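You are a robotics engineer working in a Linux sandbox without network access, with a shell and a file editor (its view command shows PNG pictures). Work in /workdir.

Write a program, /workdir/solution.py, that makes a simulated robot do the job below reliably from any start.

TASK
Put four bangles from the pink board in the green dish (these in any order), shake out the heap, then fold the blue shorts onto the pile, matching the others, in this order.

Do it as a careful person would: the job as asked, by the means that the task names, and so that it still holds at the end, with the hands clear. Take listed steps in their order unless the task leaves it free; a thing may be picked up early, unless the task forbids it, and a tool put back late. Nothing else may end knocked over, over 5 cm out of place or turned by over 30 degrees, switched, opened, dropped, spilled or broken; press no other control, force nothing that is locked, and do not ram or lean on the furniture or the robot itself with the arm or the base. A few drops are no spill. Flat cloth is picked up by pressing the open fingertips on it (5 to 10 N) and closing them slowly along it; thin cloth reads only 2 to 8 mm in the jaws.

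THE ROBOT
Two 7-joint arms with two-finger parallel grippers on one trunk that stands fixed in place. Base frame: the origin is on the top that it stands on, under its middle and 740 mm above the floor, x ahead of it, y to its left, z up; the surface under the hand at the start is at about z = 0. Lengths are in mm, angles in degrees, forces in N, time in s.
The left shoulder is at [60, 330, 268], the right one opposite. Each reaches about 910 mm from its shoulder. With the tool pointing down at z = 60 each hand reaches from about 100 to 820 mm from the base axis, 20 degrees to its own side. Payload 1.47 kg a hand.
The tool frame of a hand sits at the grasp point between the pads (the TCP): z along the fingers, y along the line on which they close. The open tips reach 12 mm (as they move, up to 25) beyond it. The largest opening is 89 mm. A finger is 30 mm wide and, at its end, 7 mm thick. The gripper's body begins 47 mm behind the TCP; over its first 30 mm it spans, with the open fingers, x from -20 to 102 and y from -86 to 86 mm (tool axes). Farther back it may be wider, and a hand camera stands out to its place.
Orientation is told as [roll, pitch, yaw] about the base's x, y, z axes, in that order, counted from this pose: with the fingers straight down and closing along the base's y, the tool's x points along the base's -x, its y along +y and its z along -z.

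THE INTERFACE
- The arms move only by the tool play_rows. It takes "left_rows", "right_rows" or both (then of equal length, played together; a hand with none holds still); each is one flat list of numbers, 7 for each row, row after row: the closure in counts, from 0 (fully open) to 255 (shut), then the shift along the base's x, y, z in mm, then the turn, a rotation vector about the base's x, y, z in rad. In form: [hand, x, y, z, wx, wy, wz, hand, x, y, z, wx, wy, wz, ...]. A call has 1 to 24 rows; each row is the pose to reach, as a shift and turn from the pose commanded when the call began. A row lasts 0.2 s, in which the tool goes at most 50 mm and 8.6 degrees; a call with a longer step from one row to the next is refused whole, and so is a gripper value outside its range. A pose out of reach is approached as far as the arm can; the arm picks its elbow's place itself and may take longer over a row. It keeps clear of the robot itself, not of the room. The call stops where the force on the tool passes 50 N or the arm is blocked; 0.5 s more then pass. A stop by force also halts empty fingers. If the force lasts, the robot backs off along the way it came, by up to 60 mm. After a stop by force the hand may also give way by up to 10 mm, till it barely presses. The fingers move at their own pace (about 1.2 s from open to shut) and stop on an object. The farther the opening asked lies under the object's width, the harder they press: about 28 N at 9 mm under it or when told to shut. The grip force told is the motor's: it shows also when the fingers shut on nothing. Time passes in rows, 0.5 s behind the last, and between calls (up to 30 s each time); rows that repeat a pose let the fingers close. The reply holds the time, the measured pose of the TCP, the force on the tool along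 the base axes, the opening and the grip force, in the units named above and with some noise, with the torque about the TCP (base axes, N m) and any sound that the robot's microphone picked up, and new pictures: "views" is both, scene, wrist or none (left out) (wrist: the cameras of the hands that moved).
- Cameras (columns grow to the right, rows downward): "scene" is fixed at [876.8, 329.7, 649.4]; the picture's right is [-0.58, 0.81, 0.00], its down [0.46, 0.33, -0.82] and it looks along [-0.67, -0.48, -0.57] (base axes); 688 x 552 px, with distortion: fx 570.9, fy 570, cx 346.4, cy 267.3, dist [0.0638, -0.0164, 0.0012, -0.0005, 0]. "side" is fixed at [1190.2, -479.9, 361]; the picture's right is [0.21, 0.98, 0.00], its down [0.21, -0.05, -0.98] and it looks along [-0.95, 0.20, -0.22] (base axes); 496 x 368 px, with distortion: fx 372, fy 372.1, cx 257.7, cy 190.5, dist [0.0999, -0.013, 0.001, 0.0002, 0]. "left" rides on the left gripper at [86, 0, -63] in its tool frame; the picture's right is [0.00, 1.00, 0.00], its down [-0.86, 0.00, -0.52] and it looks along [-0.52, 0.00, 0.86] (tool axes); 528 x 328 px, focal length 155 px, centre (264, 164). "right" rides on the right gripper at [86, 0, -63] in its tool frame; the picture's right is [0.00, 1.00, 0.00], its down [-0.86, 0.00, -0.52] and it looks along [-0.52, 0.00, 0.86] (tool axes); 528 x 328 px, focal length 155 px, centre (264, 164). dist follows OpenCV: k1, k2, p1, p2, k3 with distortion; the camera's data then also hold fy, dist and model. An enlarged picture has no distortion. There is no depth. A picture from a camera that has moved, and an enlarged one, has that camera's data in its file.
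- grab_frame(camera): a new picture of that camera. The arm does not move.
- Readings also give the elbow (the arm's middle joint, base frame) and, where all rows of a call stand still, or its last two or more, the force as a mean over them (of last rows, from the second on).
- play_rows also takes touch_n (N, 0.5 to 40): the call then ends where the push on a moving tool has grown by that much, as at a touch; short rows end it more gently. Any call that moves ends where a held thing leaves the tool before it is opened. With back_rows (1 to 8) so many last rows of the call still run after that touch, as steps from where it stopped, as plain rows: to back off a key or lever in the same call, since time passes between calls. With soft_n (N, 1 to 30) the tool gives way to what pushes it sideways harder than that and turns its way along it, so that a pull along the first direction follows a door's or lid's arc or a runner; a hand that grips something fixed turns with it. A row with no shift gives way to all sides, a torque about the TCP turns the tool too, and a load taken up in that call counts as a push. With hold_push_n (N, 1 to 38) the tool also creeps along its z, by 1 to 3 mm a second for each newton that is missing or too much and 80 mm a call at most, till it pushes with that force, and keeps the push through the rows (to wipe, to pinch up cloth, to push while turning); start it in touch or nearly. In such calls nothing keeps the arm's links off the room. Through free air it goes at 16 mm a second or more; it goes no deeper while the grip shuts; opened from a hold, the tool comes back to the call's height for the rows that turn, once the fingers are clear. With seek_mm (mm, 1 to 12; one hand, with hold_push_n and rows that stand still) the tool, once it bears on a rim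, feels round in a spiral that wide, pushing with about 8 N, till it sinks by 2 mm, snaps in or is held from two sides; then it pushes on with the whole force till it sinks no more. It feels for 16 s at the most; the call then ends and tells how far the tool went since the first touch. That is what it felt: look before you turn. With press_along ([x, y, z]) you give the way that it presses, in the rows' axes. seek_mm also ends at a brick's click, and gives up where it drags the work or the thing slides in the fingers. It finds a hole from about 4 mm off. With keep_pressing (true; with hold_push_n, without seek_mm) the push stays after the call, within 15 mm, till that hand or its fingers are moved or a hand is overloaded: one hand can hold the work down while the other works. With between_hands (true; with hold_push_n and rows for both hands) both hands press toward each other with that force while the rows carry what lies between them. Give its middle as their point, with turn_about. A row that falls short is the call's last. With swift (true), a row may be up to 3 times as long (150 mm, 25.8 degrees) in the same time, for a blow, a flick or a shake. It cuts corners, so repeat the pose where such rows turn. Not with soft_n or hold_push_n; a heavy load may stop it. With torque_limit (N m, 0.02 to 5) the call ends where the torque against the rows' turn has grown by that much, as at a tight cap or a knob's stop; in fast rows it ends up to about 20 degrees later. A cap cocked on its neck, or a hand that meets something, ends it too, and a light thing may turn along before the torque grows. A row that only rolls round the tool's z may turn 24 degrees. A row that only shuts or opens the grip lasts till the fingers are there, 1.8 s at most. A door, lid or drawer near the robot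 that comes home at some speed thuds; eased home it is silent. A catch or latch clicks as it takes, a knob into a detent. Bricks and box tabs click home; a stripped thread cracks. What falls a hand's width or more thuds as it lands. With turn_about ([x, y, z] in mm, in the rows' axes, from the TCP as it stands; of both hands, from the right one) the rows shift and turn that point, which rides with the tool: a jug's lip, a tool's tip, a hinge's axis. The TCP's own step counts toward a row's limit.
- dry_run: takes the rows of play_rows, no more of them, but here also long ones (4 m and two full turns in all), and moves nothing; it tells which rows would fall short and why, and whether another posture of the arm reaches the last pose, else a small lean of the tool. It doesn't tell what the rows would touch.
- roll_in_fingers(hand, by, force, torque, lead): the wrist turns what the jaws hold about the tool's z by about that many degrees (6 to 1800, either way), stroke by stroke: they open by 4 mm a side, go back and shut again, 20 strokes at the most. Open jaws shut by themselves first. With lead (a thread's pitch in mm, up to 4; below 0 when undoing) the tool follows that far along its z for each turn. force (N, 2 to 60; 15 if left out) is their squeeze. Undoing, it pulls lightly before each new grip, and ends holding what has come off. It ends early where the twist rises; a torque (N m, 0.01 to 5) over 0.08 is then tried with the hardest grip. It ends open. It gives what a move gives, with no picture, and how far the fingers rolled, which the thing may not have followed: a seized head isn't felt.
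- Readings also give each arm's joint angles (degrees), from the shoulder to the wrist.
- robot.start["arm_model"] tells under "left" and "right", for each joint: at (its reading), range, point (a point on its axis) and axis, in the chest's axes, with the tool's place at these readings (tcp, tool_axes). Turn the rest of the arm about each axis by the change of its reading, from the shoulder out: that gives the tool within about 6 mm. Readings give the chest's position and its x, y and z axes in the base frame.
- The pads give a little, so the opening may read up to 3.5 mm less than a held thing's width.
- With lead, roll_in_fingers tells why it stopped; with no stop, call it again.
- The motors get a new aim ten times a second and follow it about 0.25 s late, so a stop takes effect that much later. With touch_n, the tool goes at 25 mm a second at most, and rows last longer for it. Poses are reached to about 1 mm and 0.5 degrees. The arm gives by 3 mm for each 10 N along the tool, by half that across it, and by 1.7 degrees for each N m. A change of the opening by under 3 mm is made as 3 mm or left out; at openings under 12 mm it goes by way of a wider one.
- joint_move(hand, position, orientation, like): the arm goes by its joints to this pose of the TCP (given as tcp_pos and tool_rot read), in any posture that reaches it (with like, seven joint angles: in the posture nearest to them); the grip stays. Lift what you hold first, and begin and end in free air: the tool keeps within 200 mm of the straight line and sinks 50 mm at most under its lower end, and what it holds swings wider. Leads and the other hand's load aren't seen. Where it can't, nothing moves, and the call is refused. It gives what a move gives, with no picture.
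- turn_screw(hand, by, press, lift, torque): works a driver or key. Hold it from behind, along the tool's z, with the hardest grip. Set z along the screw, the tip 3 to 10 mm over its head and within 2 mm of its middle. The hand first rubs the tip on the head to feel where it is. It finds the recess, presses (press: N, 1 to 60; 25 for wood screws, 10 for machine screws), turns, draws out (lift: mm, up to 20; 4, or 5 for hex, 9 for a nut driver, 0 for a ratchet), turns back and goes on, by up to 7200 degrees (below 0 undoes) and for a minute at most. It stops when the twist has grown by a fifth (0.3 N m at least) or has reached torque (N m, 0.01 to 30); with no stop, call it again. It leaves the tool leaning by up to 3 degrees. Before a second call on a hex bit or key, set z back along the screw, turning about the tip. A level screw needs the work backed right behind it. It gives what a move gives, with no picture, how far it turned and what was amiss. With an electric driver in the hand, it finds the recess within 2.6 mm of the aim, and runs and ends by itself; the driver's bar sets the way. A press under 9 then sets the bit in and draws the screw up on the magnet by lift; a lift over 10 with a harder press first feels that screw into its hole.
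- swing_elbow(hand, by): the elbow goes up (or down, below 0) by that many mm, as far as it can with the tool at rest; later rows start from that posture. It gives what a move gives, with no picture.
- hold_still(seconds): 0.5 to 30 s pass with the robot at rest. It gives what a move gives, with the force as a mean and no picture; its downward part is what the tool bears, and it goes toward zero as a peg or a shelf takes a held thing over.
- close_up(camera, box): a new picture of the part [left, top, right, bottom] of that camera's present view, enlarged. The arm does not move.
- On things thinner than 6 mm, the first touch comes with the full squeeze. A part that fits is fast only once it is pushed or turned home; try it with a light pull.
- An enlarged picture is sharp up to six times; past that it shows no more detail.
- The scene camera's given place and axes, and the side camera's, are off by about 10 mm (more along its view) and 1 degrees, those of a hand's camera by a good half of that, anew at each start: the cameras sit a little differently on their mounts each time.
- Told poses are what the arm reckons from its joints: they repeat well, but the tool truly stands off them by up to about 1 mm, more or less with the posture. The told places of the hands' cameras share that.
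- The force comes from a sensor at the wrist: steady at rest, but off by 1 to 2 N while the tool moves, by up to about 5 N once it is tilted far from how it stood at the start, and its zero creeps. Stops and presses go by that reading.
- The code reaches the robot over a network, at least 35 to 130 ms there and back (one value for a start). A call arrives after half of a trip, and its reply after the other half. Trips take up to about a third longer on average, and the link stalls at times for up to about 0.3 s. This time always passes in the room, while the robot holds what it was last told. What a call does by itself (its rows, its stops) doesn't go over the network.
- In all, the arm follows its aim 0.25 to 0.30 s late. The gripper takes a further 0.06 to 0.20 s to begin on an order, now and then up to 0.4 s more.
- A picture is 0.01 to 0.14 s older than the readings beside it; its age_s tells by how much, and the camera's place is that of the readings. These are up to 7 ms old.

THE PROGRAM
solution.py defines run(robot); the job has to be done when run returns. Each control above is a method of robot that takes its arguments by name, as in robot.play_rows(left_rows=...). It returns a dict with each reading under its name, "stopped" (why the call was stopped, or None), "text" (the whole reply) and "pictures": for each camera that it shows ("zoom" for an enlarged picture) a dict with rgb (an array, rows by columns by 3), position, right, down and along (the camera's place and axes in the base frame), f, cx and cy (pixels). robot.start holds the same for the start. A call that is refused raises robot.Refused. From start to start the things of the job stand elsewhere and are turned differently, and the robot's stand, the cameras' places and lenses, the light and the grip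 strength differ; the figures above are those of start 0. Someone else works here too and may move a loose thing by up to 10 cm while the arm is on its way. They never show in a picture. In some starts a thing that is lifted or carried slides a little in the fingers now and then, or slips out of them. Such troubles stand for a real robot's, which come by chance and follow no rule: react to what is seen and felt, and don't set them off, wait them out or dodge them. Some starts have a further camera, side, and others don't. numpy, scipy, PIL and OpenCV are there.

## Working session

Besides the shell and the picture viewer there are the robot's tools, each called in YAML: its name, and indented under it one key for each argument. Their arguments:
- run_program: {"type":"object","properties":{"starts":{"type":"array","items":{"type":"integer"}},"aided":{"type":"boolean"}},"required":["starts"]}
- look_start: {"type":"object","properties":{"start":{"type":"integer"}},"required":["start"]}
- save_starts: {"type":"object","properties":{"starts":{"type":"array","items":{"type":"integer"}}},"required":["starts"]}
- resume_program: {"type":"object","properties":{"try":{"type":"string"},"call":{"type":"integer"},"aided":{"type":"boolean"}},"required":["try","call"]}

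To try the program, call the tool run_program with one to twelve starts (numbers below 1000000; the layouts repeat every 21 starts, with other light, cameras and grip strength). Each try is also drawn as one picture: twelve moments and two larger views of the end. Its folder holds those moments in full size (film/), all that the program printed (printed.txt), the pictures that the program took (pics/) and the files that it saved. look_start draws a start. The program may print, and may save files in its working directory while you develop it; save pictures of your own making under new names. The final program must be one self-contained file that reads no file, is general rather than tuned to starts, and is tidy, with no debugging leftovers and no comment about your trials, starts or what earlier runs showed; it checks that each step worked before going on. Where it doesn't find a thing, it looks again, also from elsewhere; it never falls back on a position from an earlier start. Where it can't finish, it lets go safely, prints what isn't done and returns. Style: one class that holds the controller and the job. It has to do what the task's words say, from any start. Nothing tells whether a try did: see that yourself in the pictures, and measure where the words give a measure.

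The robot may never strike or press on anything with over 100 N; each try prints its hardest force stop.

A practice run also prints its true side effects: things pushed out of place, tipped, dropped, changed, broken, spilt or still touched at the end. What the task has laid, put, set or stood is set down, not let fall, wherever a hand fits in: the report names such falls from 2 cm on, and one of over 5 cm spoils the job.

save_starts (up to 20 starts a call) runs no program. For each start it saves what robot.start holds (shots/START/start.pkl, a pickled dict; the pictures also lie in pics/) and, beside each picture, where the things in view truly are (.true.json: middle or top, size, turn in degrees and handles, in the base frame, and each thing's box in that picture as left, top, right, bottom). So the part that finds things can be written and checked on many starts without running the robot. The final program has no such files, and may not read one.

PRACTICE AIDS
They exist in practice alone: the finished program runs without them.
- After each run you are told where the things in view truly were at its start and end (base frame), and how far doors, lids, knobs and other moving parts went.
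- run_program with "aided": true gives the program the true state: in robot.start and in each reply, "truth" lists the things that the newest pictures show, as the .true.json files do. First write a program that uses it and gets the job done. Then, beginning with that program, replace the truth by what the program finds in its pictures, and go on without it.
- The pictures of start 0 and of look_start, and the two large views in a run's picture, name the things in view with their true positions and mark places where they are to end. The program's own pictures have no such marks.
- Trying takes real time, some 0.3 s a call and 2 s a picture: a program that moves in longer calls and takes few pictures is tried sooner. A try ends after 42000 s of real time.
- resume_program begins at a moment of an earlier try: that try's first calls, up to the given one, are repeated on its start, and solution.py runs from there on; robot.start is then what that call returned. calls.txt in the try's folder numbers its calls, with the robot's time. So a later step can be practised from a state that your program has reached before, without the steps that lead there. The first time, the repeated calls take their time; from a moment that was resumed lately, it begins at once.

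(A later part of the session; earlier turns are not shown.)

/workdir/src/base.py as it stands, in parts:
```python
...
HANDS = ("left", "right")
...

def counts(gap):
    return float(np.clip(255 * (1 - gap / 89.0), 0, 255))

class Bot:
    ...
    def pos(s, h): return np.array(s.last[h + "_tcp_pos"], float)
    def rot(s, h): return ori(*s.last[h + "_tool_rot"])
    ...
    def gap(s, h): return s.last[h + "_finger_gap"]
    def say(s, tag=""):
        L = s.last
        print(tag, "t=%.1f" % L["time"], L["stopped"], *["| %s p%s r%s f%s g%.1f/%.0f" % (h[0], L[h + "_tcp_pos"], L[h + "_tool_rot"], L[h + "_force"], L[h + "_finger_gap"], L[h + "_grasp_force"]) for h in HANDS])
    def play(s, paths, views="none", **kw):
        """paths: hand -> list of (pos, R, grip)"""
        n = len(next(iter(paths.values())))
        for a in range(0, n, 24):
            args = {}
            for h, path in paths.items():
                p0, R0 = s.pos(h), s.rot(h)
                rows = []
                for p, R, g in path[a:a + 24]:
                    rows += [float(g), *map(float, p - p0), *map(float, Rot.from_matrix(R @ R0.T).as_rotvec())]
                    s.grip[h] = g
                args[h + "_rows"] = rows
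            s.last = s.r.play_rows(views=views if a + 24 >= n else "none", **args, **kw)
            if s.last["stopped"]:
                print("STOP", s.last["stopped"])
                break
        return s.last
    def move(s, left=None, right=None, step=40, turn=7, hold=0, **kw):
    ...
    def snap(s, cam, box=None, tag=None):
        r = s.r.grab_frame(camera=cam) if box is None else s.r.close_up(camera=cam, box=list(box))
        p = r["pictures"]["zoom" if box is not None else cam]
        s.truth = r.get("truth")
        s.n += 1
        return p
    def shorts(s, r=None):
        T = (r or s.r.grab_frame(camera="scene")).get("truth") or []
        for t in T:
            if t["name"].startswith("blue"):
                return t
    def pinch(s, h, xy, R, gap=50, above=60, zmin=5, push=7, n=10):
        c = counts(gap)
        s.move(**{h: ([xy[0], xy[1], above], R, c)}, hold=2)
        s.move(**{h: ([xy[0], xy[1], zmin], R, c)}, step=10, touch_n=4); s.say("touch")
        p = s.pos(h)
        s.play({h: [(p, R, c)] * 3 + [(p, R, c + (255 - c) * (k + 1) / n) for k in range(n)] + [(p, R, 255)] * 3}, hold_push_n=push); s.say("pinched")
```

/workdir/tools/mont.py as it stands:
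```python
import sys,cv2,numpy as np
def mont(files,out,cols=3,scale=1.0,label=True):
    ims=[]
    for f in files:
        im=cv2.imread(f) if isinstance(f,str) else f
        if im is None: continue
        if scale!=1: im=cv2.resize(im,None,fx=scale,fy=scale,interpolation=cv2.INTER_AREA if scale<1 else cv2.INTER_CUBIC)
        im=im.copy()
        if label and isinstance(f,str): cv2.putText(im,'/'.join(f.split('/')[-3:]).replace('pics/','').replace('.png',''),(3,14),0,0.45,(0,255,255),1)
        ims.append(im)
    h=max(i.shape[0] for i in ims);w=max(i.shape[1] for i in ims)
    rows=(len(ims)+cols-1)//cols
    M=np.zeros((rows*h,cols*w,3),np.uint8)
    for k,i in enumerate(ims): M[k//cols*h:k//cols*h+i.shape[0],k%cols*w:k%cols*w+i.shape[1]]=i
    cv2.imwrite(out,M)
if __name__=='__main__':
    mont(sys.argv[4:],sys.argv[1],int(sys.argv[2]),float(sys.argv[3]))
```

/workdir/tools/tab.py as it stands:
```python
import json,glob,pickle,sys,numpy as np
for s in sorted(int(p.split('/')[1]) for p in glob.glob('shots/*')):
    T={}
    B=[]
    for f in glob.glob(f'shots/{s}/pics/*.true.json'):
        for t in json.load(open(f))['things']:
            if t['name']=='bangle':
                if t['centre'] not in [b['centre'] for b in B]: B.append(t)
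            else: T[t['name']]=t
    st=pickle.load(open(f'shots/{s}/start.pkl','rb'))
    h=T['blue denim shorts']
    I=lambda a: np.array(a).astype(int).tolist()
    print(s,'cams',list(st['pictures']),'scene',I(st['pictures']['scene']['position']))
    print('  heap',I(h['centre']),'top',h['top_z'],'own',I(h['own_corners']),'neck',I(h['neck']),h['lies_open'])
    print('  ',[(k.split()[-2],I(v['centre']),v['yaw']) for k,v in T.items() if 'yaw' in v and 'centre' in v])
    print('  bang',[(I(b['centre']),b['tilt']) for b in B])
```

View /workdir/tmp/a.png

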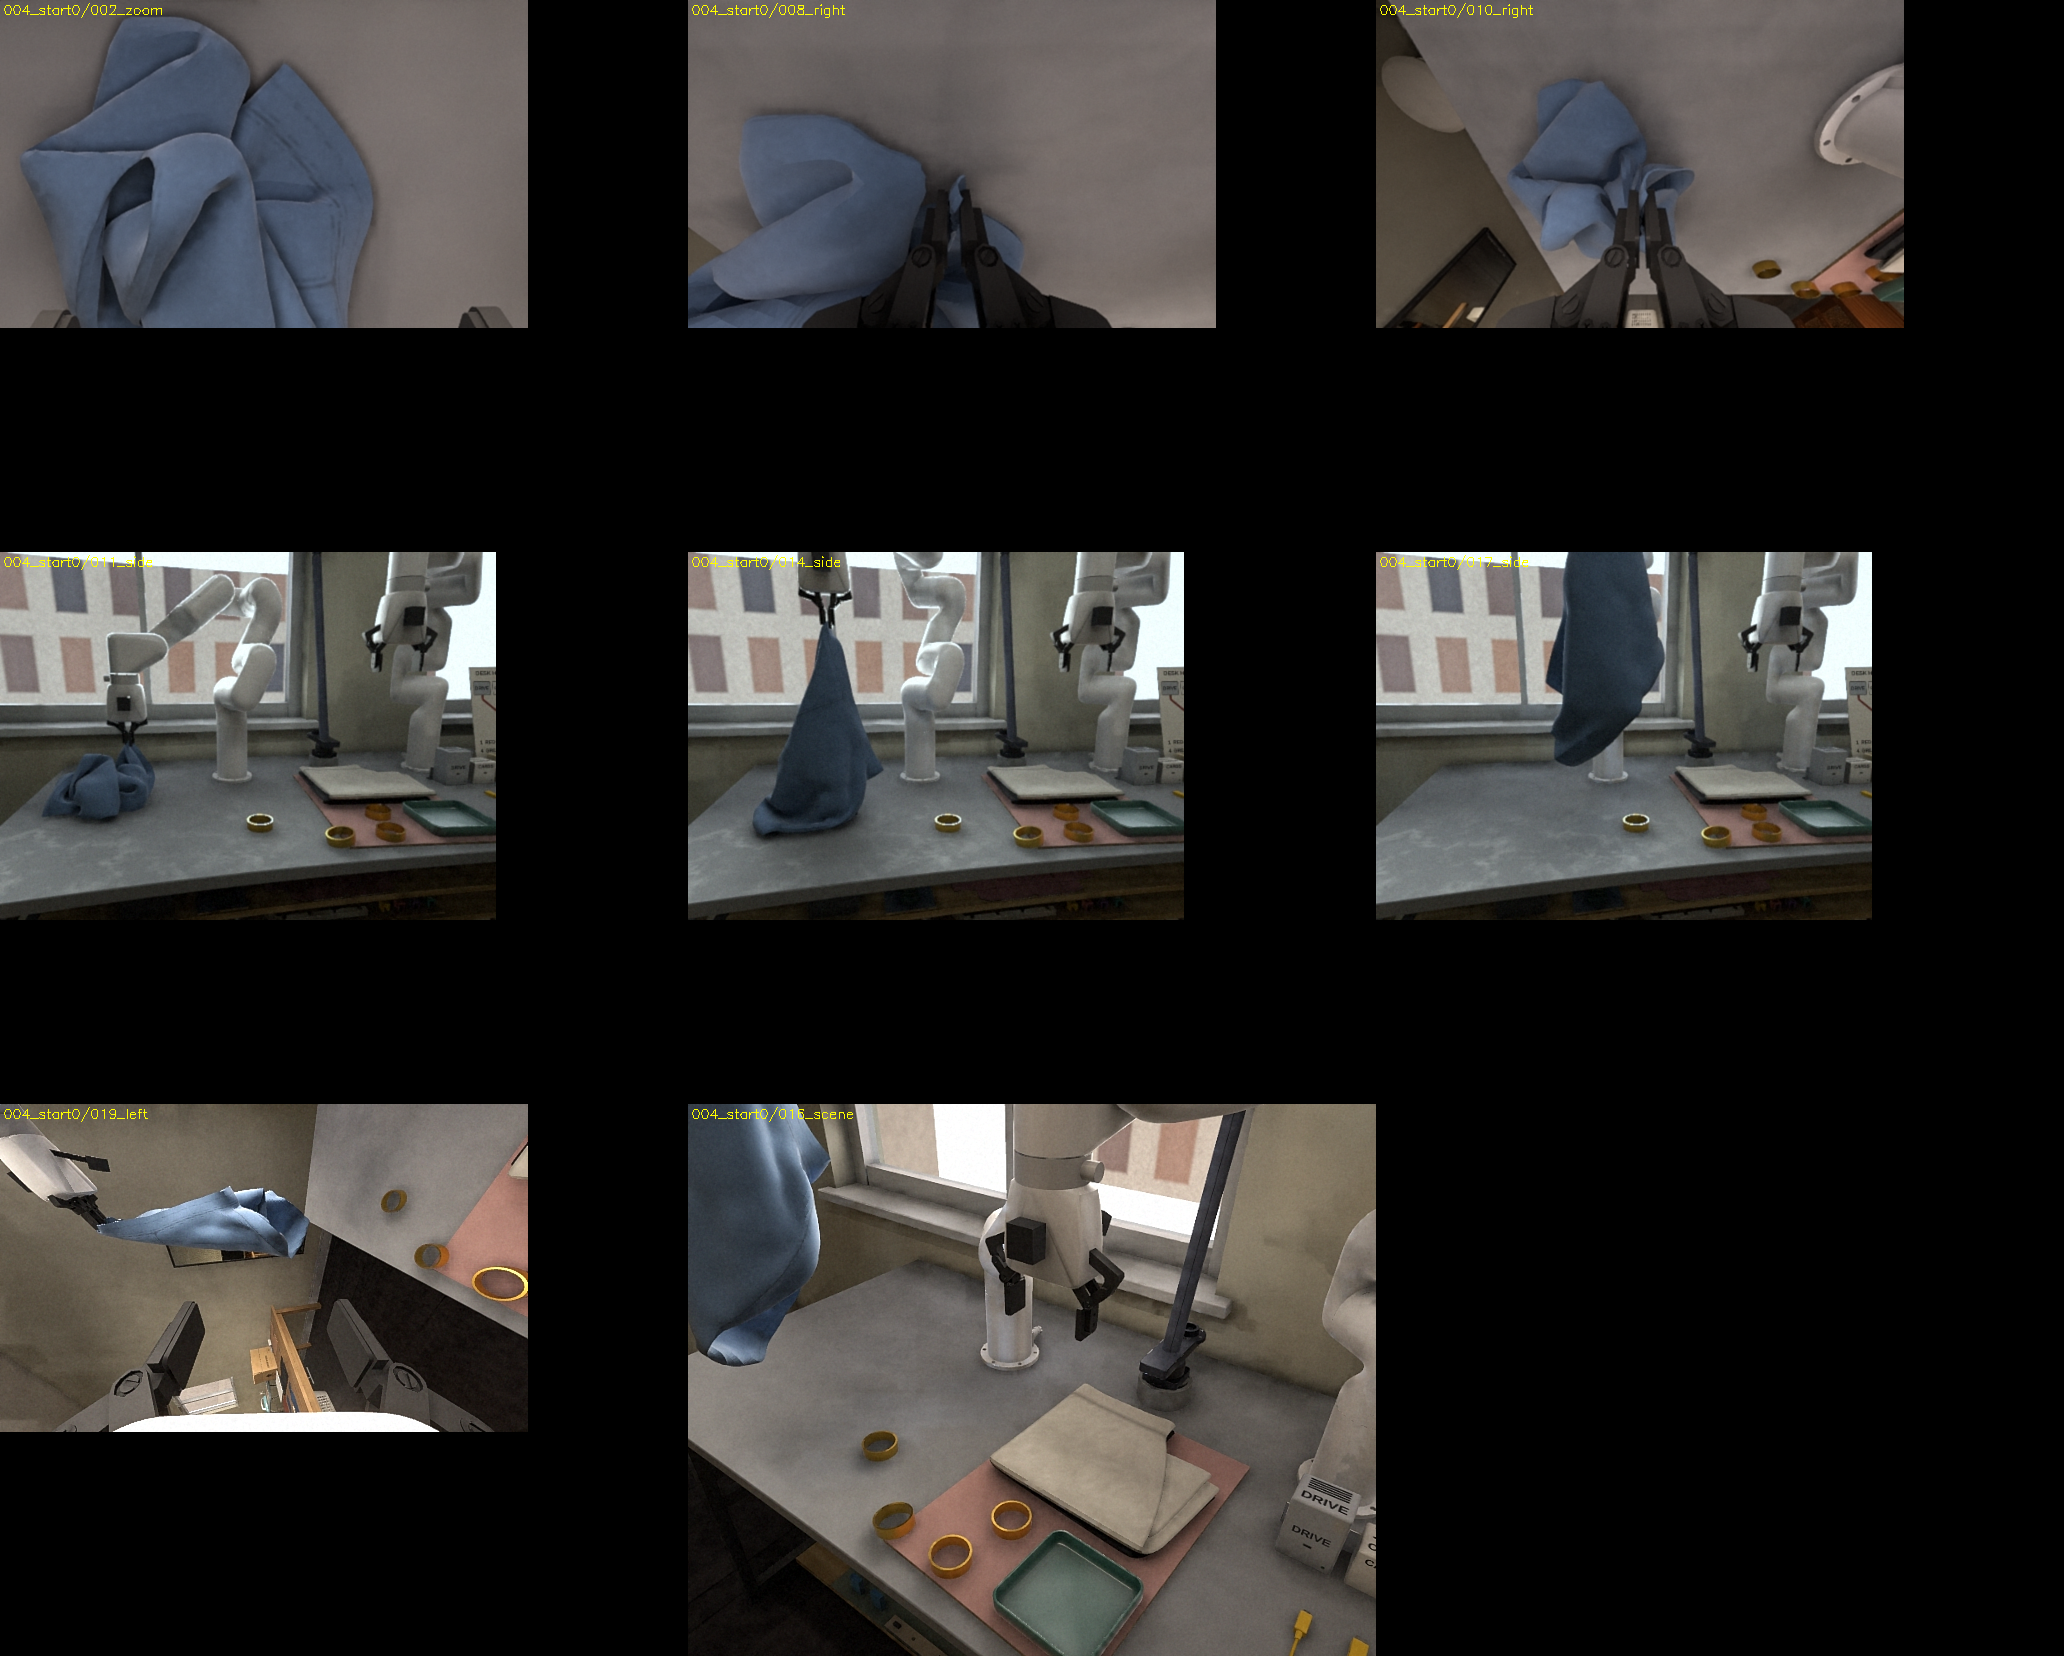

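```bash
cd /workdir
cat > tools/kin.py <<'E'
import numpy as np,pickle
from scipy.spatial.transform import Rotation as Rot
from scipy.optimize import least_squares
M=pickle.load(open('/workdir/shots/0/start.pkl','rb'))['arm_model']
DOWN=np.diag([-1.,1,-1])
def ori(r=0,p=0,y=0): return Rot.from_euler('xyz',[r,p,y],degrees=True).as_matrix()@DOWN
def fk(h,q):
    m=M[h];R=np.eye(3);t=np.zeros(3);pts=[]
    for i in range(7):
        p=np.array(m['point'][i]);a=np.array(m['axis'][i])
        pts.append(R@p+t+[0,0,267.7])
        Ri=Rot.from_rotvec(a/np.linalg.norm(a)*np.radians(q[i]-m['at'][i])).as_matrix()
        t=R@(p-Ri@p)+t;R=R@Ri
    return R@np.array(m['tcp'])+t+[0,0,267.7],R@np.array(m['tool_axes']).T,pts
def ik(h,p,R,q0,w=0.02):
    lo,hi=np.array(M[h]['range']).T
    def f(q):
        P,Q,_=fk(h,q)
        return np.r_[P-p,Rot.from_matrix(Q@R.T).as_rotvec()*300,w*(q-q0),w*q[2]]
    r=least_squares(f,np.clip(q0,lo+1,hi-1),bounds=(lo,hi))
    return r.x,np.linalg.norm(r.fun[:6])
def aim(az,tilt,spin):
    """fingers lean by tilt toward azimuth az; spin = yaw of the upright tool"""
    ax=np.array([np.sin(np.radians(az)),-np.cos(np.radians(az)),0])
    return Rot.from_rotvec(ax*np.radians(tilt)).as_matrix()@ori(0,0,spin)
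if __name__=='__main__':
    np.set_printoptions(precision=0,suppress=True)
    for h,p,R in [('left',[449,0,447],ori(-78,0,0)),('left',[450,-330,350],aim(-90,60,90)),('left',[450,-250,560],aim(-90,60,90)),('left',[580,-330,500],aim(-90,70,90)),('left',[580,-330,500],aim(-55,75,90)),('left',[400,-330,250],aim(-90,50,90)),('left',[200,-330,30],aim(-90,45,90)),('left',[200,-330,30],aim(-120,45,90)),
      ('right',[450,-400,660],aim(0,50,0)),('right',[580,-700,500],aim(0,40,90)),('right',[200,-700,30],aim(0,0,90)),('right',[200,-330,30],aim(0,0,90)),('right',[160,-300,30],aim(0,0,0)),('right',[130,-100,70],aim(0,0,0))]:
        q,e=ik(h,np.array(p),R,np.array(M[h]['at']))
        print(h,p,'err %.1f'%e,q,'elbow',fk(h,q)[2][3],'wrist',fk(h,q)[2][4])
E
python3 tools/kin.py
cat > tools/edges.py <<'E'
import pickle,numpy as np,cv2,json,sys
sys.path.insert(0,'tools')
from mont import mont
def proj(c,P):
    d=P-c['position'];x=d@c['right'];y=d@c['down'];z=d@c['along']
    x=x/z;y=y/z
    if 'dist' in c:
        k1,k2,p1,p2,k3=c['dist'];r=x*x+y*y;f=1+k1*r+k2*r*r+k3*r**3
        x,y=x*f+2*p1*x*y+p2*(r+2*x*x),y*f+p1*(r+2*y*y)+2*p2*x*y
    return x*c['f']+c['cx'],y*c.get('fy',c['f'])+c['cy'],z
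def ortho(c,x0,x1,y0,y1,res=2,z=0):
    X,Y=np.meshgrid(np.arange(x0,x1,res),np.arange(y0,y1,res),indexing='ij')
    u,v,w=proj(c,np.stack([X,Y,0*X+z],-1).astype(float))
    u[w<=0]=-1
    return cv2.remap(c['rgb'][...,::-1],u.astype('f'),v.astype('f'),cv2.INTER_LINEAR)
if __name__=='__main__':
    ims=[]
    for s in range(20):
        st=pickle.load(open(f'shots/{s}/start.pkl','rb'))
        im=ortho(st['pictures']['scene'],-200,700,-1100,500,4).copy()
        for y in range(-1000,500,100): cv2.line(im,((y+1100)//4,215),((y+1100)//4,225),(0,255,255))
        cv2.line(im,(0,200),(30,200),(0,0,255));cv2.line(im,(50,0),(50,225),(0,0,255))
        cv2.putText(im,str(s),(3,14),0,.5,(0,255,255));ims.append(im)
    mont(ims,'tmp/a.png',4)
E
python3 tools/edges.py
```

```text
left [449, 0, 447] err 0.0 [ 104.  -48.  -62.  128.   38.   30. -175.] elbow [153. 516. 481.] wrist [373. 243. 492.]
left [450, -330, 350] err 0.0 [ 48.  30.   9.  79.  59.  32. -77.] elbow [181. 182. 496.] wrist [ 376. -108.  459.]
left [450, -250, 560] err 0.0 [ 43.  19.   4.  64.  44.  55. -55.] elbow [162. 228. 528.] wrist [388. -15. 646.]
left [580, -330, 500] err 22.4 [ 33.  60.  53.  23.   2.  49. -50.] elbow [263. 146. 385.] wrist [502. -70. 524.]
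left [580, -330, 500] err 0.0 [ 57.  42.  -7.  54.  27.  10. -58.] elbow [194. 138. 451.] wrist [ 409. -137.  496.]
left [400, -330, 250] err 0.0 [ 55.  31.   7.  89.  54.  25. -74.] elbow [167. 169. 494.] wrist [ 327. -127.  392.]
left [200, -330, 30] err 0.0 [ 48.  52.  39. 109.  31. -21. -61.] elbow [206. 118. 417.] wrist [ 134. -129.  178.]
left [200, -330, 30] err 0.0 [ 62.  45.  14.  97.  72.  25. -84.] elbow [164. 110. 440.] wrist [ 216. -163.  227.]
right [450, -400, 660] err 0.0 [-48. -34.  14.  95.  34.  74. 151.] elbow [ -13. -231.  539.] wrist [ 218. -363.  768.]
right [580, -700, 500] err 0.0 [-59.  14.  19.  71.  23.  67.  44.] elbow [ 135. -422.  541.] wrist [ 381. -646.  655.]
right [200, -700, 30] err 0.0 [-82.   9.  12. 145.  -4.  27.  24.] elbow [  85. -425.  549.] wrist [ 169. -630.  277.]
right [200, -330, 30] err 26.1 [ -44. -116.   92.  181.   89.  118.   43.] elbow [ -91. -109.  137.] wrist [ 181. -275.  285.]
right [160, -300, 30] err 51.2 [ -29. -116.   88.  181.   82.  120.  148.] elbow [-147. -158.  141.] wrist [ 157. -242.  295.]
right [130, -100, 70] err 55.3 [ -19. -116.   71.  162.   80.  126.  175.] elbow [-179. -194.  155.] wrist [ 108. -115.  340.]
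```

View /workdir/tmp/a.png

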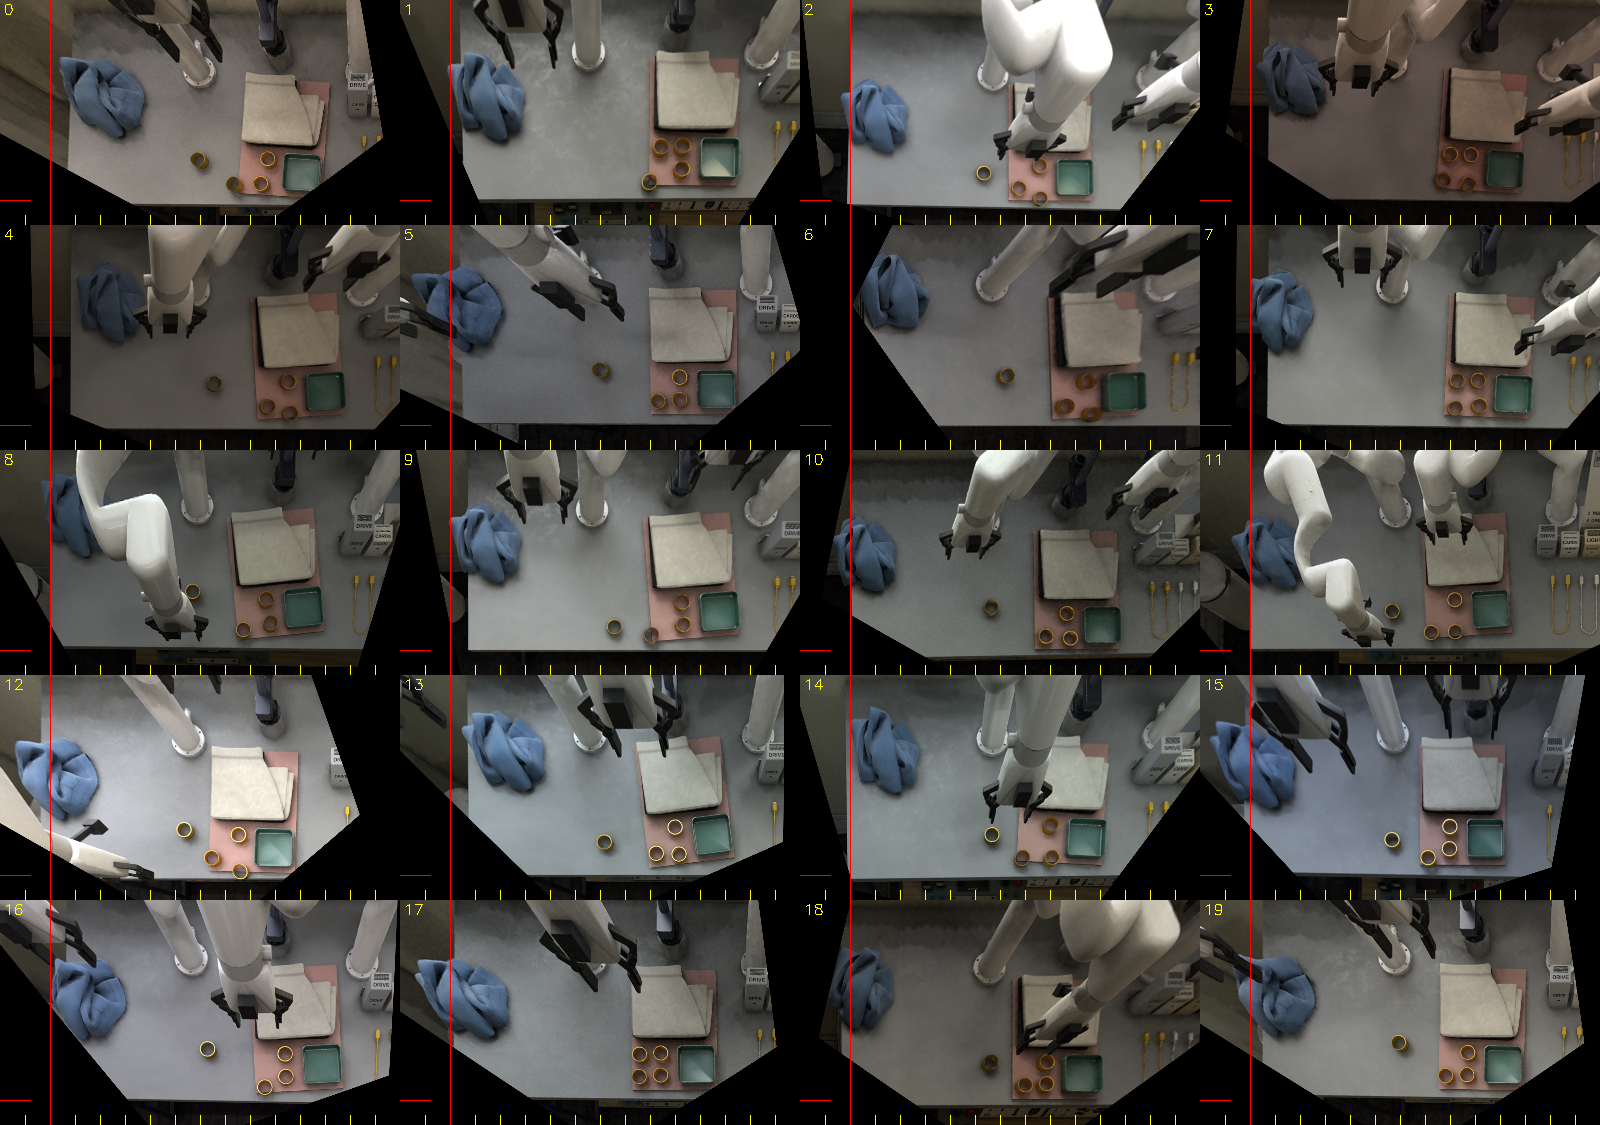

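```bash
cd /workdir; python3 - <<'E'
s=open('src/base.py').read()
s=s.replace('def counts(gap):','''def aim(az, tilt, spin):
    ax = np.array([np.sin(np.radians(az)), -np.cos(np.radians(az)), 0])
    return Rot.from_rotvec(ax * np.radians(tilt)).as_matrix() @ ori(0, 0, spin)

def I(a): return np.round(np.array(a, float)).astype(int).tolist()

def counts(gap):''')
a=s.index('        print(tag, "t=%.1f"'); b=s.index('    def play')
s=s[:a]+'''        print(tag, "t=%.1f" % L["time"], *["| %s p%s f%s g%.1f/%.0f q%s" % (h[0], I(L[h + "_tcp_pos"]), L[h + "_force"], L[h + "_finger_gap"], L[h + "_grasp_force"], I(L[h + "_joint angles"])) for h in hands])
'''+s[b:]
s=s.replace('def say(s, tag=""):','def say(s, tag="", hands=HANDS):').replace('print("STOP", s.last["stopped"])','print("STOP", s.last["stopped"][:70])')
a=s.index('    def pinch')
s=s[:a]+'''    def show(s, tag, r=None):
        t = s.shorts(r)
        if t: print(tag, "own", I(t["own_corners"]), "neck", I(t["neck"]), "open", t["lies_open"], "top", t["top_z"], "box", I(t["corners"]))
        else: print(tag, "not seen")
        return t
    def pinch(s, h, xy, R, gap=50, above=50, zmin=5, push=7, n=3):
        c = counts(gap)
        s.move(**{h: ([xy[0], xy[1], above], R, c)}, hold=1)
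        s.move(**{h: ([xy[0], xy[1], zmin], R, c)}, step=10, touch_n=4); s.say("touch", [h])
        p = s.pos(h)
        s.play({h: [(p, R, c + (255 - c) * (k + 1) / n) for k in range(n)]}, hold_push_n=push); s.say("pinched", [h])
'''
open('src/base.py','w').write(s)
E
cat > src/e3.py <<'E'
def run(robot):
    b = Bot(robot)
    t = b.shorts(robot.start)
    W = np.array(t["own_corners"][3]); N = np.array(t["neck"])
    yaw = np.degrees(np.arctan2(*(N - W)[1::-1])) - 12.3
    print("yaw", yaw)
    Q = Rot.from_euler("z", yaw, degrees=True).as_matrix()
    xy = W + Q @ [25, -5, 0]
    b.move(left=([400, 0, 400], aim(-90, 60, 90)), right=([xy[0], xy[1], 150], ori(0, 0, yaw), counts(50))); b.say()
    b.pinch("right", xy, ori(0, 0, yaw))
    b.move(right=([xy[0] + 30, xy[1], 150], None), step=30); b.say("", ["right"])
    b.move(right=([300, -560, 450], ori(0, -20, 0)), step=45)
    b.move(right=([450, -400, 680], ori(0, -50, 0)), step=45, hold=3); b.say()
    b.show("hang"); b.snap("left"); b.snap("side")
    p = b.pos("right"); R = b.rot("right")
    b.play({"right": [(p + [0, 0, d], R, 255) for d in (-60, 30, -60, 30, -60, 0, 0, 0, 0, 0)]}, swift=True); b.say("shaken", ["right"])
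    b.show("hang"); b.snap("left"); b.snap("side")
    b.r.hold_still(seconds=1.5)
    b.show("hang", b.r.grab_frame(camera="left"))
E
cat src/base.py src/e3.py > solution.py
```

```text
(no output)
```

run_program:
  starts: [0,2,3,16]
  aided: true

```text
start 0: the program ran to its end; ended at 25 s after 16 calls; force stops 0; side effects: none; picture: runs/005_start0/film.png
truly, at the start (base frame, mm): bangle middle [531.0, -172.0, 14.0], turned 71.0 degrees; keep dish top [488.0, 99.0, 10.0], turned 86.0 degrees; bangle middle [431.0, -35.0, 15.0], turned -94.0 degrees; bangle middle [530.0, -62.0, 15.0], turned 27.0 degrees; bangle middle [430.0, -318.0, 9.0], turned 39.0 degrees; blue denim shorts middle [187.0, -687.0, 33.0], its own corners (two of the hem, then the upper outer ends) [[115.0, -749.0, 1.0], [232.0, -732.0, 1.0], [238.0, -666.0, 3.0], [64.0, -624.0, 6.0]], the middle of its top edge [225.0, -589.0, 1.0], 24% lying open; folded cream shorts middle [245.0, 32.0, 34.0], turned 88.0 degrees; pink board middle [330.0, 19.0, 3.0], turned 86.0 degrees; folded black shorts middle [253.0, 29.0, 15.0], turned 85.0 degrees; green dish middle [488.0, 99.0, 19.0], turned 86.0 degrees
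truly, at the end (base frame, mm): bangle middle [531.0, -172.0, 14.0], turned 71.0 degrees; keep dish top [488.0, 99.0, 10.0], turned 86.0 degrees; bangle middle [431.0, -35.0, 15.0], turned -94.0 degrees; bangle middle [530.0, -62.0, 15.0], turned 27.0 degrees; bangle middle [430.0, -317.0, 9.0], turned 39.0 degrees; blue denim shorts middle [414.0, -408.0, 28.0], its own corners (two of the hem, then the upper outer ends) [[483.0, -404.0, 2.0], [527.0, -494.0, 2.0], [348.0, -346.0, 1.0], [202.0, -420.0, 1.0]], the middle of its top edge [320.0, -341.0, 14.0], 30% lying open; folded cream shorts middle [245.0, 32.0, 34.0], turned 88.0 degrees; pink board middle [330.0, 19.0, 3.0], turned 86.0 degrees; green dish middle [488.0, 99.0, 19.0], turned 86.0 degrees; folded black shorts middle [253.0, 29.0, 15.0], turned 85.0 degrees
yaw -0.03522627210759843
 t=3.8 | l p[400, 1, 400] f[-0.3, 1.0, -0.5] g88.8/0 q[32, -22, -6, 130, 63, 58, -94] | r p[89, -629, 150] f[-0.2, 0.1, 0.1] g49.9/0 q[-73, -28, -11, 157, -7, 52, 101]
STOP stopped in row 4 (right hand): the force on the tool changed by as muc
touch t=7.0 | r p[90, -630, 29] f[-0.2, -0.1, 2.2] g49.9/0 q[-71, -5, -14, 163, -4, 22, 98]
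pinched t=14.0 | r p[90, -631, 29] f[-0.2, -0.8, 7.2] g6.9/10 q[-71, -5, -15, 163, -3, 21, 98]
 t=15.6 | r p[119, -627, 148] f[0.3, -0.3, -1.1] g4.8/4 q[-70, -28, -9, 157, -6, 51, 106]
 t=20.7 | l p[400, 1, 400] f[-0.3, 0.9, -0.3] g88.8/0 q[32, -22, -6, 130, 63, 58, -94] | r p[449, -400, 680] f[-0.2, 0.2, -2.9] g5.3/4 q[-52, -32, 15, 89, 36, 78, 151]
hang own [[475, -389, 255], [450, -502, 70], [430, -300, 357], [437, -407, 647]] neck [427, -387, 467] open 0.14 top 685.0 box [[578, -439, 165], [430, -300, 357], [348, -439, 218], [453, -527, 85]]
STOP stopped in row 6 (right hand): the held thing left the tool; the comma
shaken t=22.8 | r p[449, -399, 642] f[-1.4, 1.7, 1.1] g0.0/23 q[-53, -37, 16, 100, 38, 74, 147]
hang own [[483, -404, 2], [527, -494, 2], [348, -346, 1], [202, -420, 1]] neck [320, -341, 14] open 0.3 top 85.0 box [[592, -373, 12], [345, -268, 16], [181, -413, 13], [471, -531, 7]]
hang own [[483, -404, 2], [527, -494, 2], [348, -346, 1], [202, -420, 1]] neck [320, -341, 14] open 0.3 top 85.0 box [[592, -373, 12], [345, -268, 16], [181, -413, 14], [471, -531, 7]]

start 2: the program crashed; ended at 5 s after 4 calls; force stops 0; side effects: none; picture: runs/005_start2/film.png
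truly, at the start (base frame, mm): bangle middle [571.0, -136.0, 15.0], turned -28.0 degrees; keep dish top [486.0, -1.0, 10.0], turned 91.0 degrees; bangle middle [531.0, -223.0, 15.0], turned -89.0 degrees; bangle middle [472.0, -364.0, 9.0], turned -30.0 degrees; bangle middle [439.0, -139.0, 15.0], turned -89.0 degrees; blue denim shorts middle [248.0, -807.0, 33.0], its own corners (two of the hem, then the upper outer ends) [[186.0, -879.0, 1.0], [300.0, -845.0, 1.0], [296.0, -778.0, 3.0], [117.0, -763.0, 6.0]], the middle of its top edge [272.0, -704.0, 1.0], 24% lying open; green dish middle [486.0, -1.0, 19.0], turned 91.0 degrees; pink board middle [335.0, -92.0, 3.0], turned 91.0 degrees; folded cream shorts middle [249.0, -86.0, 34.0], turned 92.0 degrees; folded black shorts middle [259.0, -83.0, 15.0], turned 89.0 degrees
truly, at the end (base frame, mm): bangle middle [571.0, -136.0, 15.0], turned -28.0 degrees; keep dish top [486.0, -1.0, 10.0], turned 91.0 degrees; bangle middle [531.0, -223.0, 15.0], turned -89.0 degrees; bangle middle [472.0, -364.0, 9.0], turned -30.0 degrees; bangle middle [439.0, -139.0, 15.0], turned -89.0 degrees; blue denim shorts middle [248.0, -807.0, 33.0], its own corners (two of the hem, then the upper outer ends) [[186.0, -879.0, 1.0], [300.0, -845.0, 1.0], [296.0, -778.0, 3.0], [117.0, -763.0, 6.0]], the middle of its top edge [272.0, -704.0, 1.0], 24% lying open; green dish middle [486.0, -1.0, 19.0], turned 91.0 degrees; folded cream shorts middle [249.0, -86.0, 34.0], turned 92.0 degrees; pink board middle [335.0, -92.0, 3.0], turned 91.0 degrees; folded black shorts middle [259.0, -83.0, 15.0], turned 89.0 degrees; label feeder middle [253.0, -630.0, -232.0], turned 90.0 degrees
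yaw 8.539084876675705
 t=3.0 | l p[416, -5, 380] f[0.1, 0.0, 0.2] g88.7/0 q[12, -10, 11, 115, 51, 73, -107] | r p[270, -628, 204] f[0.1, 0.0, 0.0] g50.0/0 q[66, -116, -43, 131, -81, 141, -176]
Traceback (most recent call last):
  File "solution.py", line 95, in run
    b.pinch("right", xy, ori(0, 0, yaw))
    ~~~~~~~^^^^^^^^^^^^^^^^^^^^^^^^^^^^^
  File "solution.py", line 83, in pinch
    s.move(**{h: ([xy[0], xy[1], zmin], R, c)}, step=10, touch_n=4); s.say("touch", [h])
    ~~~~~~^^^^^^^^^^^^^^^^^^^^^^^^^^^^^^^^^^^^^^^^^^^^^^^^^^^^^^^^^
  File "solution.py", line 63, in move
    return s.play(paths, **kw)
           ~~~~~~^^^^^^^^^^^^^
  File "solution.py", line 44, in play
    s.last = s.r.play_rows(views=views if a + 24 >= n else "none", **args, **kw)
             ~~~~~~~~~~~~~^^^^^^^^^^^^^^^^^^^^^^^^^^^^^^^^^^^^^^^^^^^^^^^^^^^^^^
Refused: row 1 steps farther than a row can; nothing moved

start 3: the program ran to its end; ended at 23 s after 16 calls; force stops 0; side effects: denim shorts is still touched; picture: runs/005_start3/film.png
truly, at the start (base frame, mm): bangle middle [527.0, -122.0, 15.0], turned 119.0 degrees; keep dish top [482.0, 121.0, 10.0], turned 87.0 degrees; bangle middle [543.0, -23.0, 15.0], turned 15.0 degrees; bangle middle [427.0, -14.0, 15.0], turned -93.0 degrees; bangle middle [426.0, -96.0, 15.0], turned -93.0 degrees; blue denim shorts middle [143.0, -727.0, 33.0], its own corners (two of the hem, then the upper outer ends) [[99.0, -812.0, 2.0], [201.0, -752.0, 1.0], [182.0, -689.0, 3.0], [5.0, -715.0, 6.0]], the middle of its top edge [142.0, -622.0, 1.0], 24% lying open; green dish middle [482.0, 121.0, 19.0], turned 87.0 degrees; pink board middle [326.0, 40.0, 3.0], turned 87.0 degrees; folded cream shorts middle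 [241.0, 52.0, 34.0], turned 88.0 degrees; folded black shorts middle [249.0, 50.0, 15.0], turned 85.0 degrees
truly, at the end (base frame, mm): bangle middle [527.0, -122.0, 15.0], turned 119.0 degrees; keep dish top [482.0, 121.0, 10.0], turned 87.0 degrees; bangle middle [543.0, -23.0, 15.0], turned 15.0 degrees; bangle middle [427.0, -14.0, 15.0], turned -93.0 degrees; bangle middle [426.0, -96.0, 15.0], turned -93.0 degrees; blue denim shorts middle [490.0, -409.0, 375.0], its own corners (two of the hem, then the upper outer ends) [[488.0, -397.0, 256.0], [495.0, -502.0, 63.0], [429.0, -315.0, 356.0], [437.0, -403.0, 644.0]], the middle of its top edge [428.0, -389.0, 469.0], 14% lying open; folded cream shorts middle [241.0, 52.0, 34.0], turned 88.0 degrees; pink board middle [326.0, 40.0, 3.0], turned 87.0 degrees; green dish middle [482.0, 121.0, 19.0], turned 87.0 degrees; folded black shorts middle [249.0, 50.0, 15.0], turned 85.0 degrees
yaw 21.869920456593004
 t=3.9 | l p[400, 1, 400] f[0.4, -1.1, -0.4] g88.9/0 q[25, -22, 0, 130, 65, 61, -95] | r p[29, -710, 150] f[0.0, -0.1, 0.2] g49.9/0 q[-78, -11, -16, 142, -4, 48, 67]
STOP stopped in row 4 (right hand): the force on the tool changed by as muc
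touch t=7.3 | r p[31, -711, 29] f[0.3, -0.4, 2.3] g49.9/1 q[-77, 8, -17, 147, 6, 25, 59]
pinched t=9.9 | r p[31, -713, 30] f[1.6, -0.4, 7.1] g4.0/16 q[-76, 8, -17, 147, 5, 26, 60]
 t=11.6 | r p[59, -708, 147] f[0.1, 0.2, -1.1] g3.5/26 q[-73, -11, -17, 143, -5, 48, 72]
 t=17.0 | l p[400, 0, 400] f[0.3, -0.8, -0.2] g88.9/0 q[25, -22, 0, 130, 65, 61, -95] | r p[450, -400, 680] f[-0.7, -0.9, -1.9] g3.5/26 q[-60, -33, 18, 88, 40, 81, 148]
hang own [[467, -397, 262], [492, -532, 78], [408, -320, 363], [437, -403, 644]] neck [416, -390, 478] open 0.16 top 684.0 box [[546, -346, 244], [408, -320, 363], [377, -528, 224], [504, -553, 95]]
shaken t=20.1 | r p[449, -401, 680] f[-0.7, -1.3, -2.6] g3.5/27 q[-61, -34, 19, 89, 41, 81, 148]
hang own [[492, -397, 256], [484, -499, 63], [443, -308, 356], [437, -403, 644]] neck [430, -381, 468] open 0.14 top 683.0 box [[594, -390, 218], [443, -308, 356], [374, -456, 207], [484, -525, 78]]
hang own [[488, -397, 256], [490, -504, 63], [432, -313, 356], [437, -403, 644]] neck [428, -387, 469] open 0.14 top 683.0 box [[589, -382, 217], [432, -313, 356], [376, -474, 208], [493, -529, 79]]

start 16: the program ran to its end; ended at 26 s after 16 calls; force stops 0; side effects: denim shorts is still touched; picture: runs/005_start16/film.png
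truly, at the start (base frame, mm): bangle middle [429.0, 38.0, 15.0], turned -86.0 degrees; keep dish top [467.0, 179.0, 10.0], turned 94.0 degrees; bangle middle [515.0, 42.0, 15.0], turned -86.0 degrees; bangle middle [413.0, -258.0, 9.0], turned 119.0 degrees; bangle middle [557.0, -37.0, 15.0], turned -143.0 degrees; blue denim shorts middle [230.0, -715.0, 33.0], its own corners (two of the hem, then the upper outer ends) [[137.0, -740.0, 1.0], [250.0, -775.0, 1.0], [285.0, -718.0, 3.0], [146.0, -605.0, 6.0]], the middle of its top edge [307.0, -644.0, 1.0], 24% lying open; green dish middle [467.0, 179.0, 19.0], turned 94.0 degrees; pink board middle [322.0, 78.0, 3.0], turned 94.0 degrees; folded cream shorts middle [236.0, 80.0, 34.0], turned 95.0 degrees; folded black shorts middle [244.0, 84.0, 15.0], turned 93.0 degrees
truly, at the end (base frame, mm): bangle middle [429.0, 38.0, 15.0], turned -86.0 degrees; keep dish top [467.0, 179.0, 10.0], turned 94.0 degrees; bangle middle [515.0, 42.0, 15.0], turned -86.0 degrees; bangle middle [413.0, -258.0, 9.0], turned 119.0 degrees; bangle middle [557.0, -37.0, 15.0], turned -143.0 degrees; blue denim shorts middle [488.0, -404.0, 375.0], its own corners (two of the hem, then the upper outer ends) [[372.0, -414.0, 265.0], [536.0, -473.0, 63.0], [415.0, -329.0, 353.0], [441.0, -404.0, 644.0]], the middle of its top edge [426.0, -380.0, 469.0], 16% lying open; folded cream shorts middle [236.0, 80.0, 34.0], turned 95.0 degrees; pink board middle [322.0, 78.0, 3.0], turned 94.0 degrees; folded black shorts middle [244.0, 84.0, 15.0], turned 93.0 degrees; green dish middle [467.0, 179.0, 19.0], turned 94.0 degrees
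yaw -25.916808943640966
 t=3.7 | l p[400, 1, 400] f[0.1, -0.4, 0.1] g88.8/0 q[11, -22, 10, 129, 68, 65, -96] | r p[166, -621, 150] f[0.0, -0.2, 0.4] g50.0/0 q[-77, -26, 7, 155, 4, 51, 133]
STOP stopped in row 4 (right hand): the force on the tool changed by as muc
touch t=7.0 | r p[167, -621, 28] f[0.5, 0.4, 2.6] g50.0/0 q[-78, -4, 8, 162, 1, 22, 135]
pinched t=14.0 | r p[167, -622, 29] f[0.5, -0.6, 7.5] g6.4/11 q[-77, -4, 8, 162, 2, 22, 134]
 t=15.6 | r p[196, -618, 148] f[0.0, -0.3, -1.3] g4.0/28 q[-74, -24, 9, 154, 5, 50, 137]
 t=20.7 | l p[400, 0, 400] f[0.2, 0.1, 0.3] g88.8/0 q[11, -22, 10, 129, 68, 65, -96] | r p[450, -400, 680] f[0.3, -0.1, -3.4] g3.6/28 q[-55, -33, 17, 89, 37, 79, 150]
hang own [[356, -409, 280], [514, -476, 73], [407, -324, 358], [441, -404, 644]] neck [421, -375, 476] open 0.16 top 686.0 box [[584, -386, 142], [518, -275, 271], [351, -370, 344], [475, -565, 268]]
shaken t=23.6 | r p[450, -400, 679] f[0.5, -0.4, -3.1] g3.6/28 q[-56, -33, 17, 89, 38, 79, 149]
hang own [[376, -412, 265], [534, -481, 64], [422, -328, 352], [441, -405, 644]] neck [429, -379, 469] open 0.16 top 685.0 box [[605, -388, 151], [538, -280, 251], [363, -382, 334], [498, -551, 265]]
hang own [[372, -413, 266], [534, -474, 63], [415, -328, 353], [441, -404, 644]] neck [426, -380, 469] open 0.16 top 685.0 box [[599, -376, 150], [527, -273, 251], [360, -384, 335], [500, -551, 265]]
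```

```bash
cd /workdir; ls -ld --time-style=full-iso runs/*/{solution.py,printed.txt,film} | cut -c30- | tail -12; ls runs/$(ls runs | tail -1)/pics | grep png
```

```text
 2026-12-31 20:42:42.663477372 +0000 runs/005_start0/film
 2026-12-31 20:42:35.615477115 +0000 runs/005_start0/printed.txt
 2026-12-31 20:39:21.310033492 +0000 runs/005_start0/solution.py
 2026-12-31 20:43:19.091478704 +0000 runs/005_start16/film
 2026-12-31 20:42:48.715477593 +0000 runs/005_start16/printed.txt
 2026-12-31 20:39:20.278043774 +0000 runs/005_start16/solution.py
 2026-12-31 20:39:31.391470381 +0000 runs/005_start2/film
 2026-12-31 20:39:26.453269486 +0000 runs/005_start2/printed.txt
 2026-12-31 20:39:21.438966055 +0000 runs/005_start2/solution.py
 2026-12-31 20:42:33.999477056 +0000 runs/005_start3/film
 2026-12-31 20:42:00.359475826 +0000 runs/005_start3/printed.txt
 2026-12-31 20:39:20.627851053 +0000 runs/005_start3/solution.py
000_left.png
000_right.png
000_scene.png
000_side.png
011_scene.png
012_left.png
013_side.png
015_scene.png
016_left.png
017_side.png
019_left.png
```

```bash
cd /workdir; python3 tools/mont.py tmp/a.png 3 1 runs/005_start{0,3,16}/pics/012_left.png runs/005_start{3,16}/pics/019_left.png runs/005_start0/pics/017_side.png runs/005_start{0,3,16}/pics/013_side.png; python3 - <<'E'
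import pickle
for s in range(20):
    st=pickle.load(open(f'/workdir/shots/{s}/start.pkl','rb'))
    print(s,*[(h[0],[round(v) for v in st[h+'_tcp_pos']],[round(v) for v in st[h+'_joint angles']]) for h in('left','right')], st['right_tool_rot'] if max(map(abs,st['right_tool_rot']))>1 else '')
E
```

```text
0 ('l', [389, -39, 308], [45, 3, 4, 100, 0, 77, -132]) ('r', [358, -496, 372], [-59, -28, 22, 118, 10, 89, 140]) 
1 ('l', [317, -46, 372], [50, -4, 5, 98, 0, 86, -125]) ('r', [450, -447, 292], [-69, -21, 45, 120, 15, 75, 150]) 
2 ('l', [463, -20, 320], [24, 11, 19, 88, -4, 81, -136]) ('r', [550, -331, 320], [106, -40, -80, 97, -39, 91, -151]) 
3 ('l', [462, -30, 320], [36, 12, 6, 87, -1, 81, -137]) ('r', [397, -532, 372], [-66, -19, 29, 110, 9, 87, 141]) 
4 ('l', [317, -50, 371], [45, -3, 10, 97, 1, 86, -124]) ('r', [405, -431, 325], [-54, -28, 29, 123, 13, 81, 151]) 
5 ('l', [388, -49, 292], [46, 4, 3, 101, 0, 74, -131]) ('r', [431, -469, 289], [-73, -24, 45, 123, 17, 75, 144]) 
6 ('l', [462, -14, 292], [30, 10, 12, 94, -2, 76, -138]) ('r', [365, -433, 349], [-49, -33, 22, 125, 12, 87, 149]) 
7 ('l', [463, 9, 334], [26, 7, 14, 91, -2, 82, -140]) ('r', [322, -453, 371], [-48, -37, 15, 125, 9, 92, 144]) 
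8 ('l', [318, -43, 372], [31, -5, 23, 98, 2, 86, -126]) ('r', [665, -330, 216], [-35, 36, 49, 81, -27, 75, -164]) 
9 ('l', [317, -47, 371], [49, -4, 7, 98, 0, 86, -125]) ('r', [381, -450, 354], [-58, -30, 28, 121, 14, 87, 145]) 
10 ('l', [319, -32, 372], [52, -6, 2, 100, 0, 86, -126]) ('r', [395, -484, 322], [-58, -25, 27, 122, 11, 80, 145]) 
11 ('l', [387, -60, 324], [31, 6, 20, 94, -2, 80, -128]) ('r', [665, -330, 215], [-34, 35, 47, 81, -26, 75, -165]) 
12 ('l', [317, -45, 372], [33, -4, 22, 98, 2, 86, -126]) ('r', [665, -330, 216], [-35, 36, 49, 81, -27, 75, -164]) 
13 ('l', [463, -9, 370], [30, 11, 12, 80, -2, 89, -138]) ('r', [363, -528, 335], [-56, -24, 18, 122, 7, 82, 140]) 
14 ('l', [317, -46, 372], [32, -4, 23, 98, 2, 86, -126]) ('r', [550, -330, 216], [-74, 47, 95, 110, -48, 80, -146]) 
15 ('l', [463, -12, 316], [33, 10, 8, 90, -2, 80, -139]) ('r', [550, -330, 316], [104, -31, -84, 99, -31, 85, -157]) 
16 ('l', [499, -12, 318], [24, 16, 17, 82, -5, 82, -139]) ('r', [380, -443, 342], [-58, -32, 28, 123, 15, 85, 146]) 
17 ('l', [462, -28, 310], [34, 12, 9, 89, -2, 79, -137]) ('r', [347, -539, 336], [-52, -25, 12, 123, 5, 82, 139]) 
18 ('l', [318, -43, 372], [32, -5, 22, 98, 2, 86, -126]) ('r', [550, -330, 216], [-74, 47, 95, 110, -48, 80, -146]) 
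19 ('l', [390, -33, 322], [44, 2, 4, 99, 0, 79, -132]) ('r', [404, -498, 276], [-55, -20, 25, 128, 9, 71, 146]) 
```

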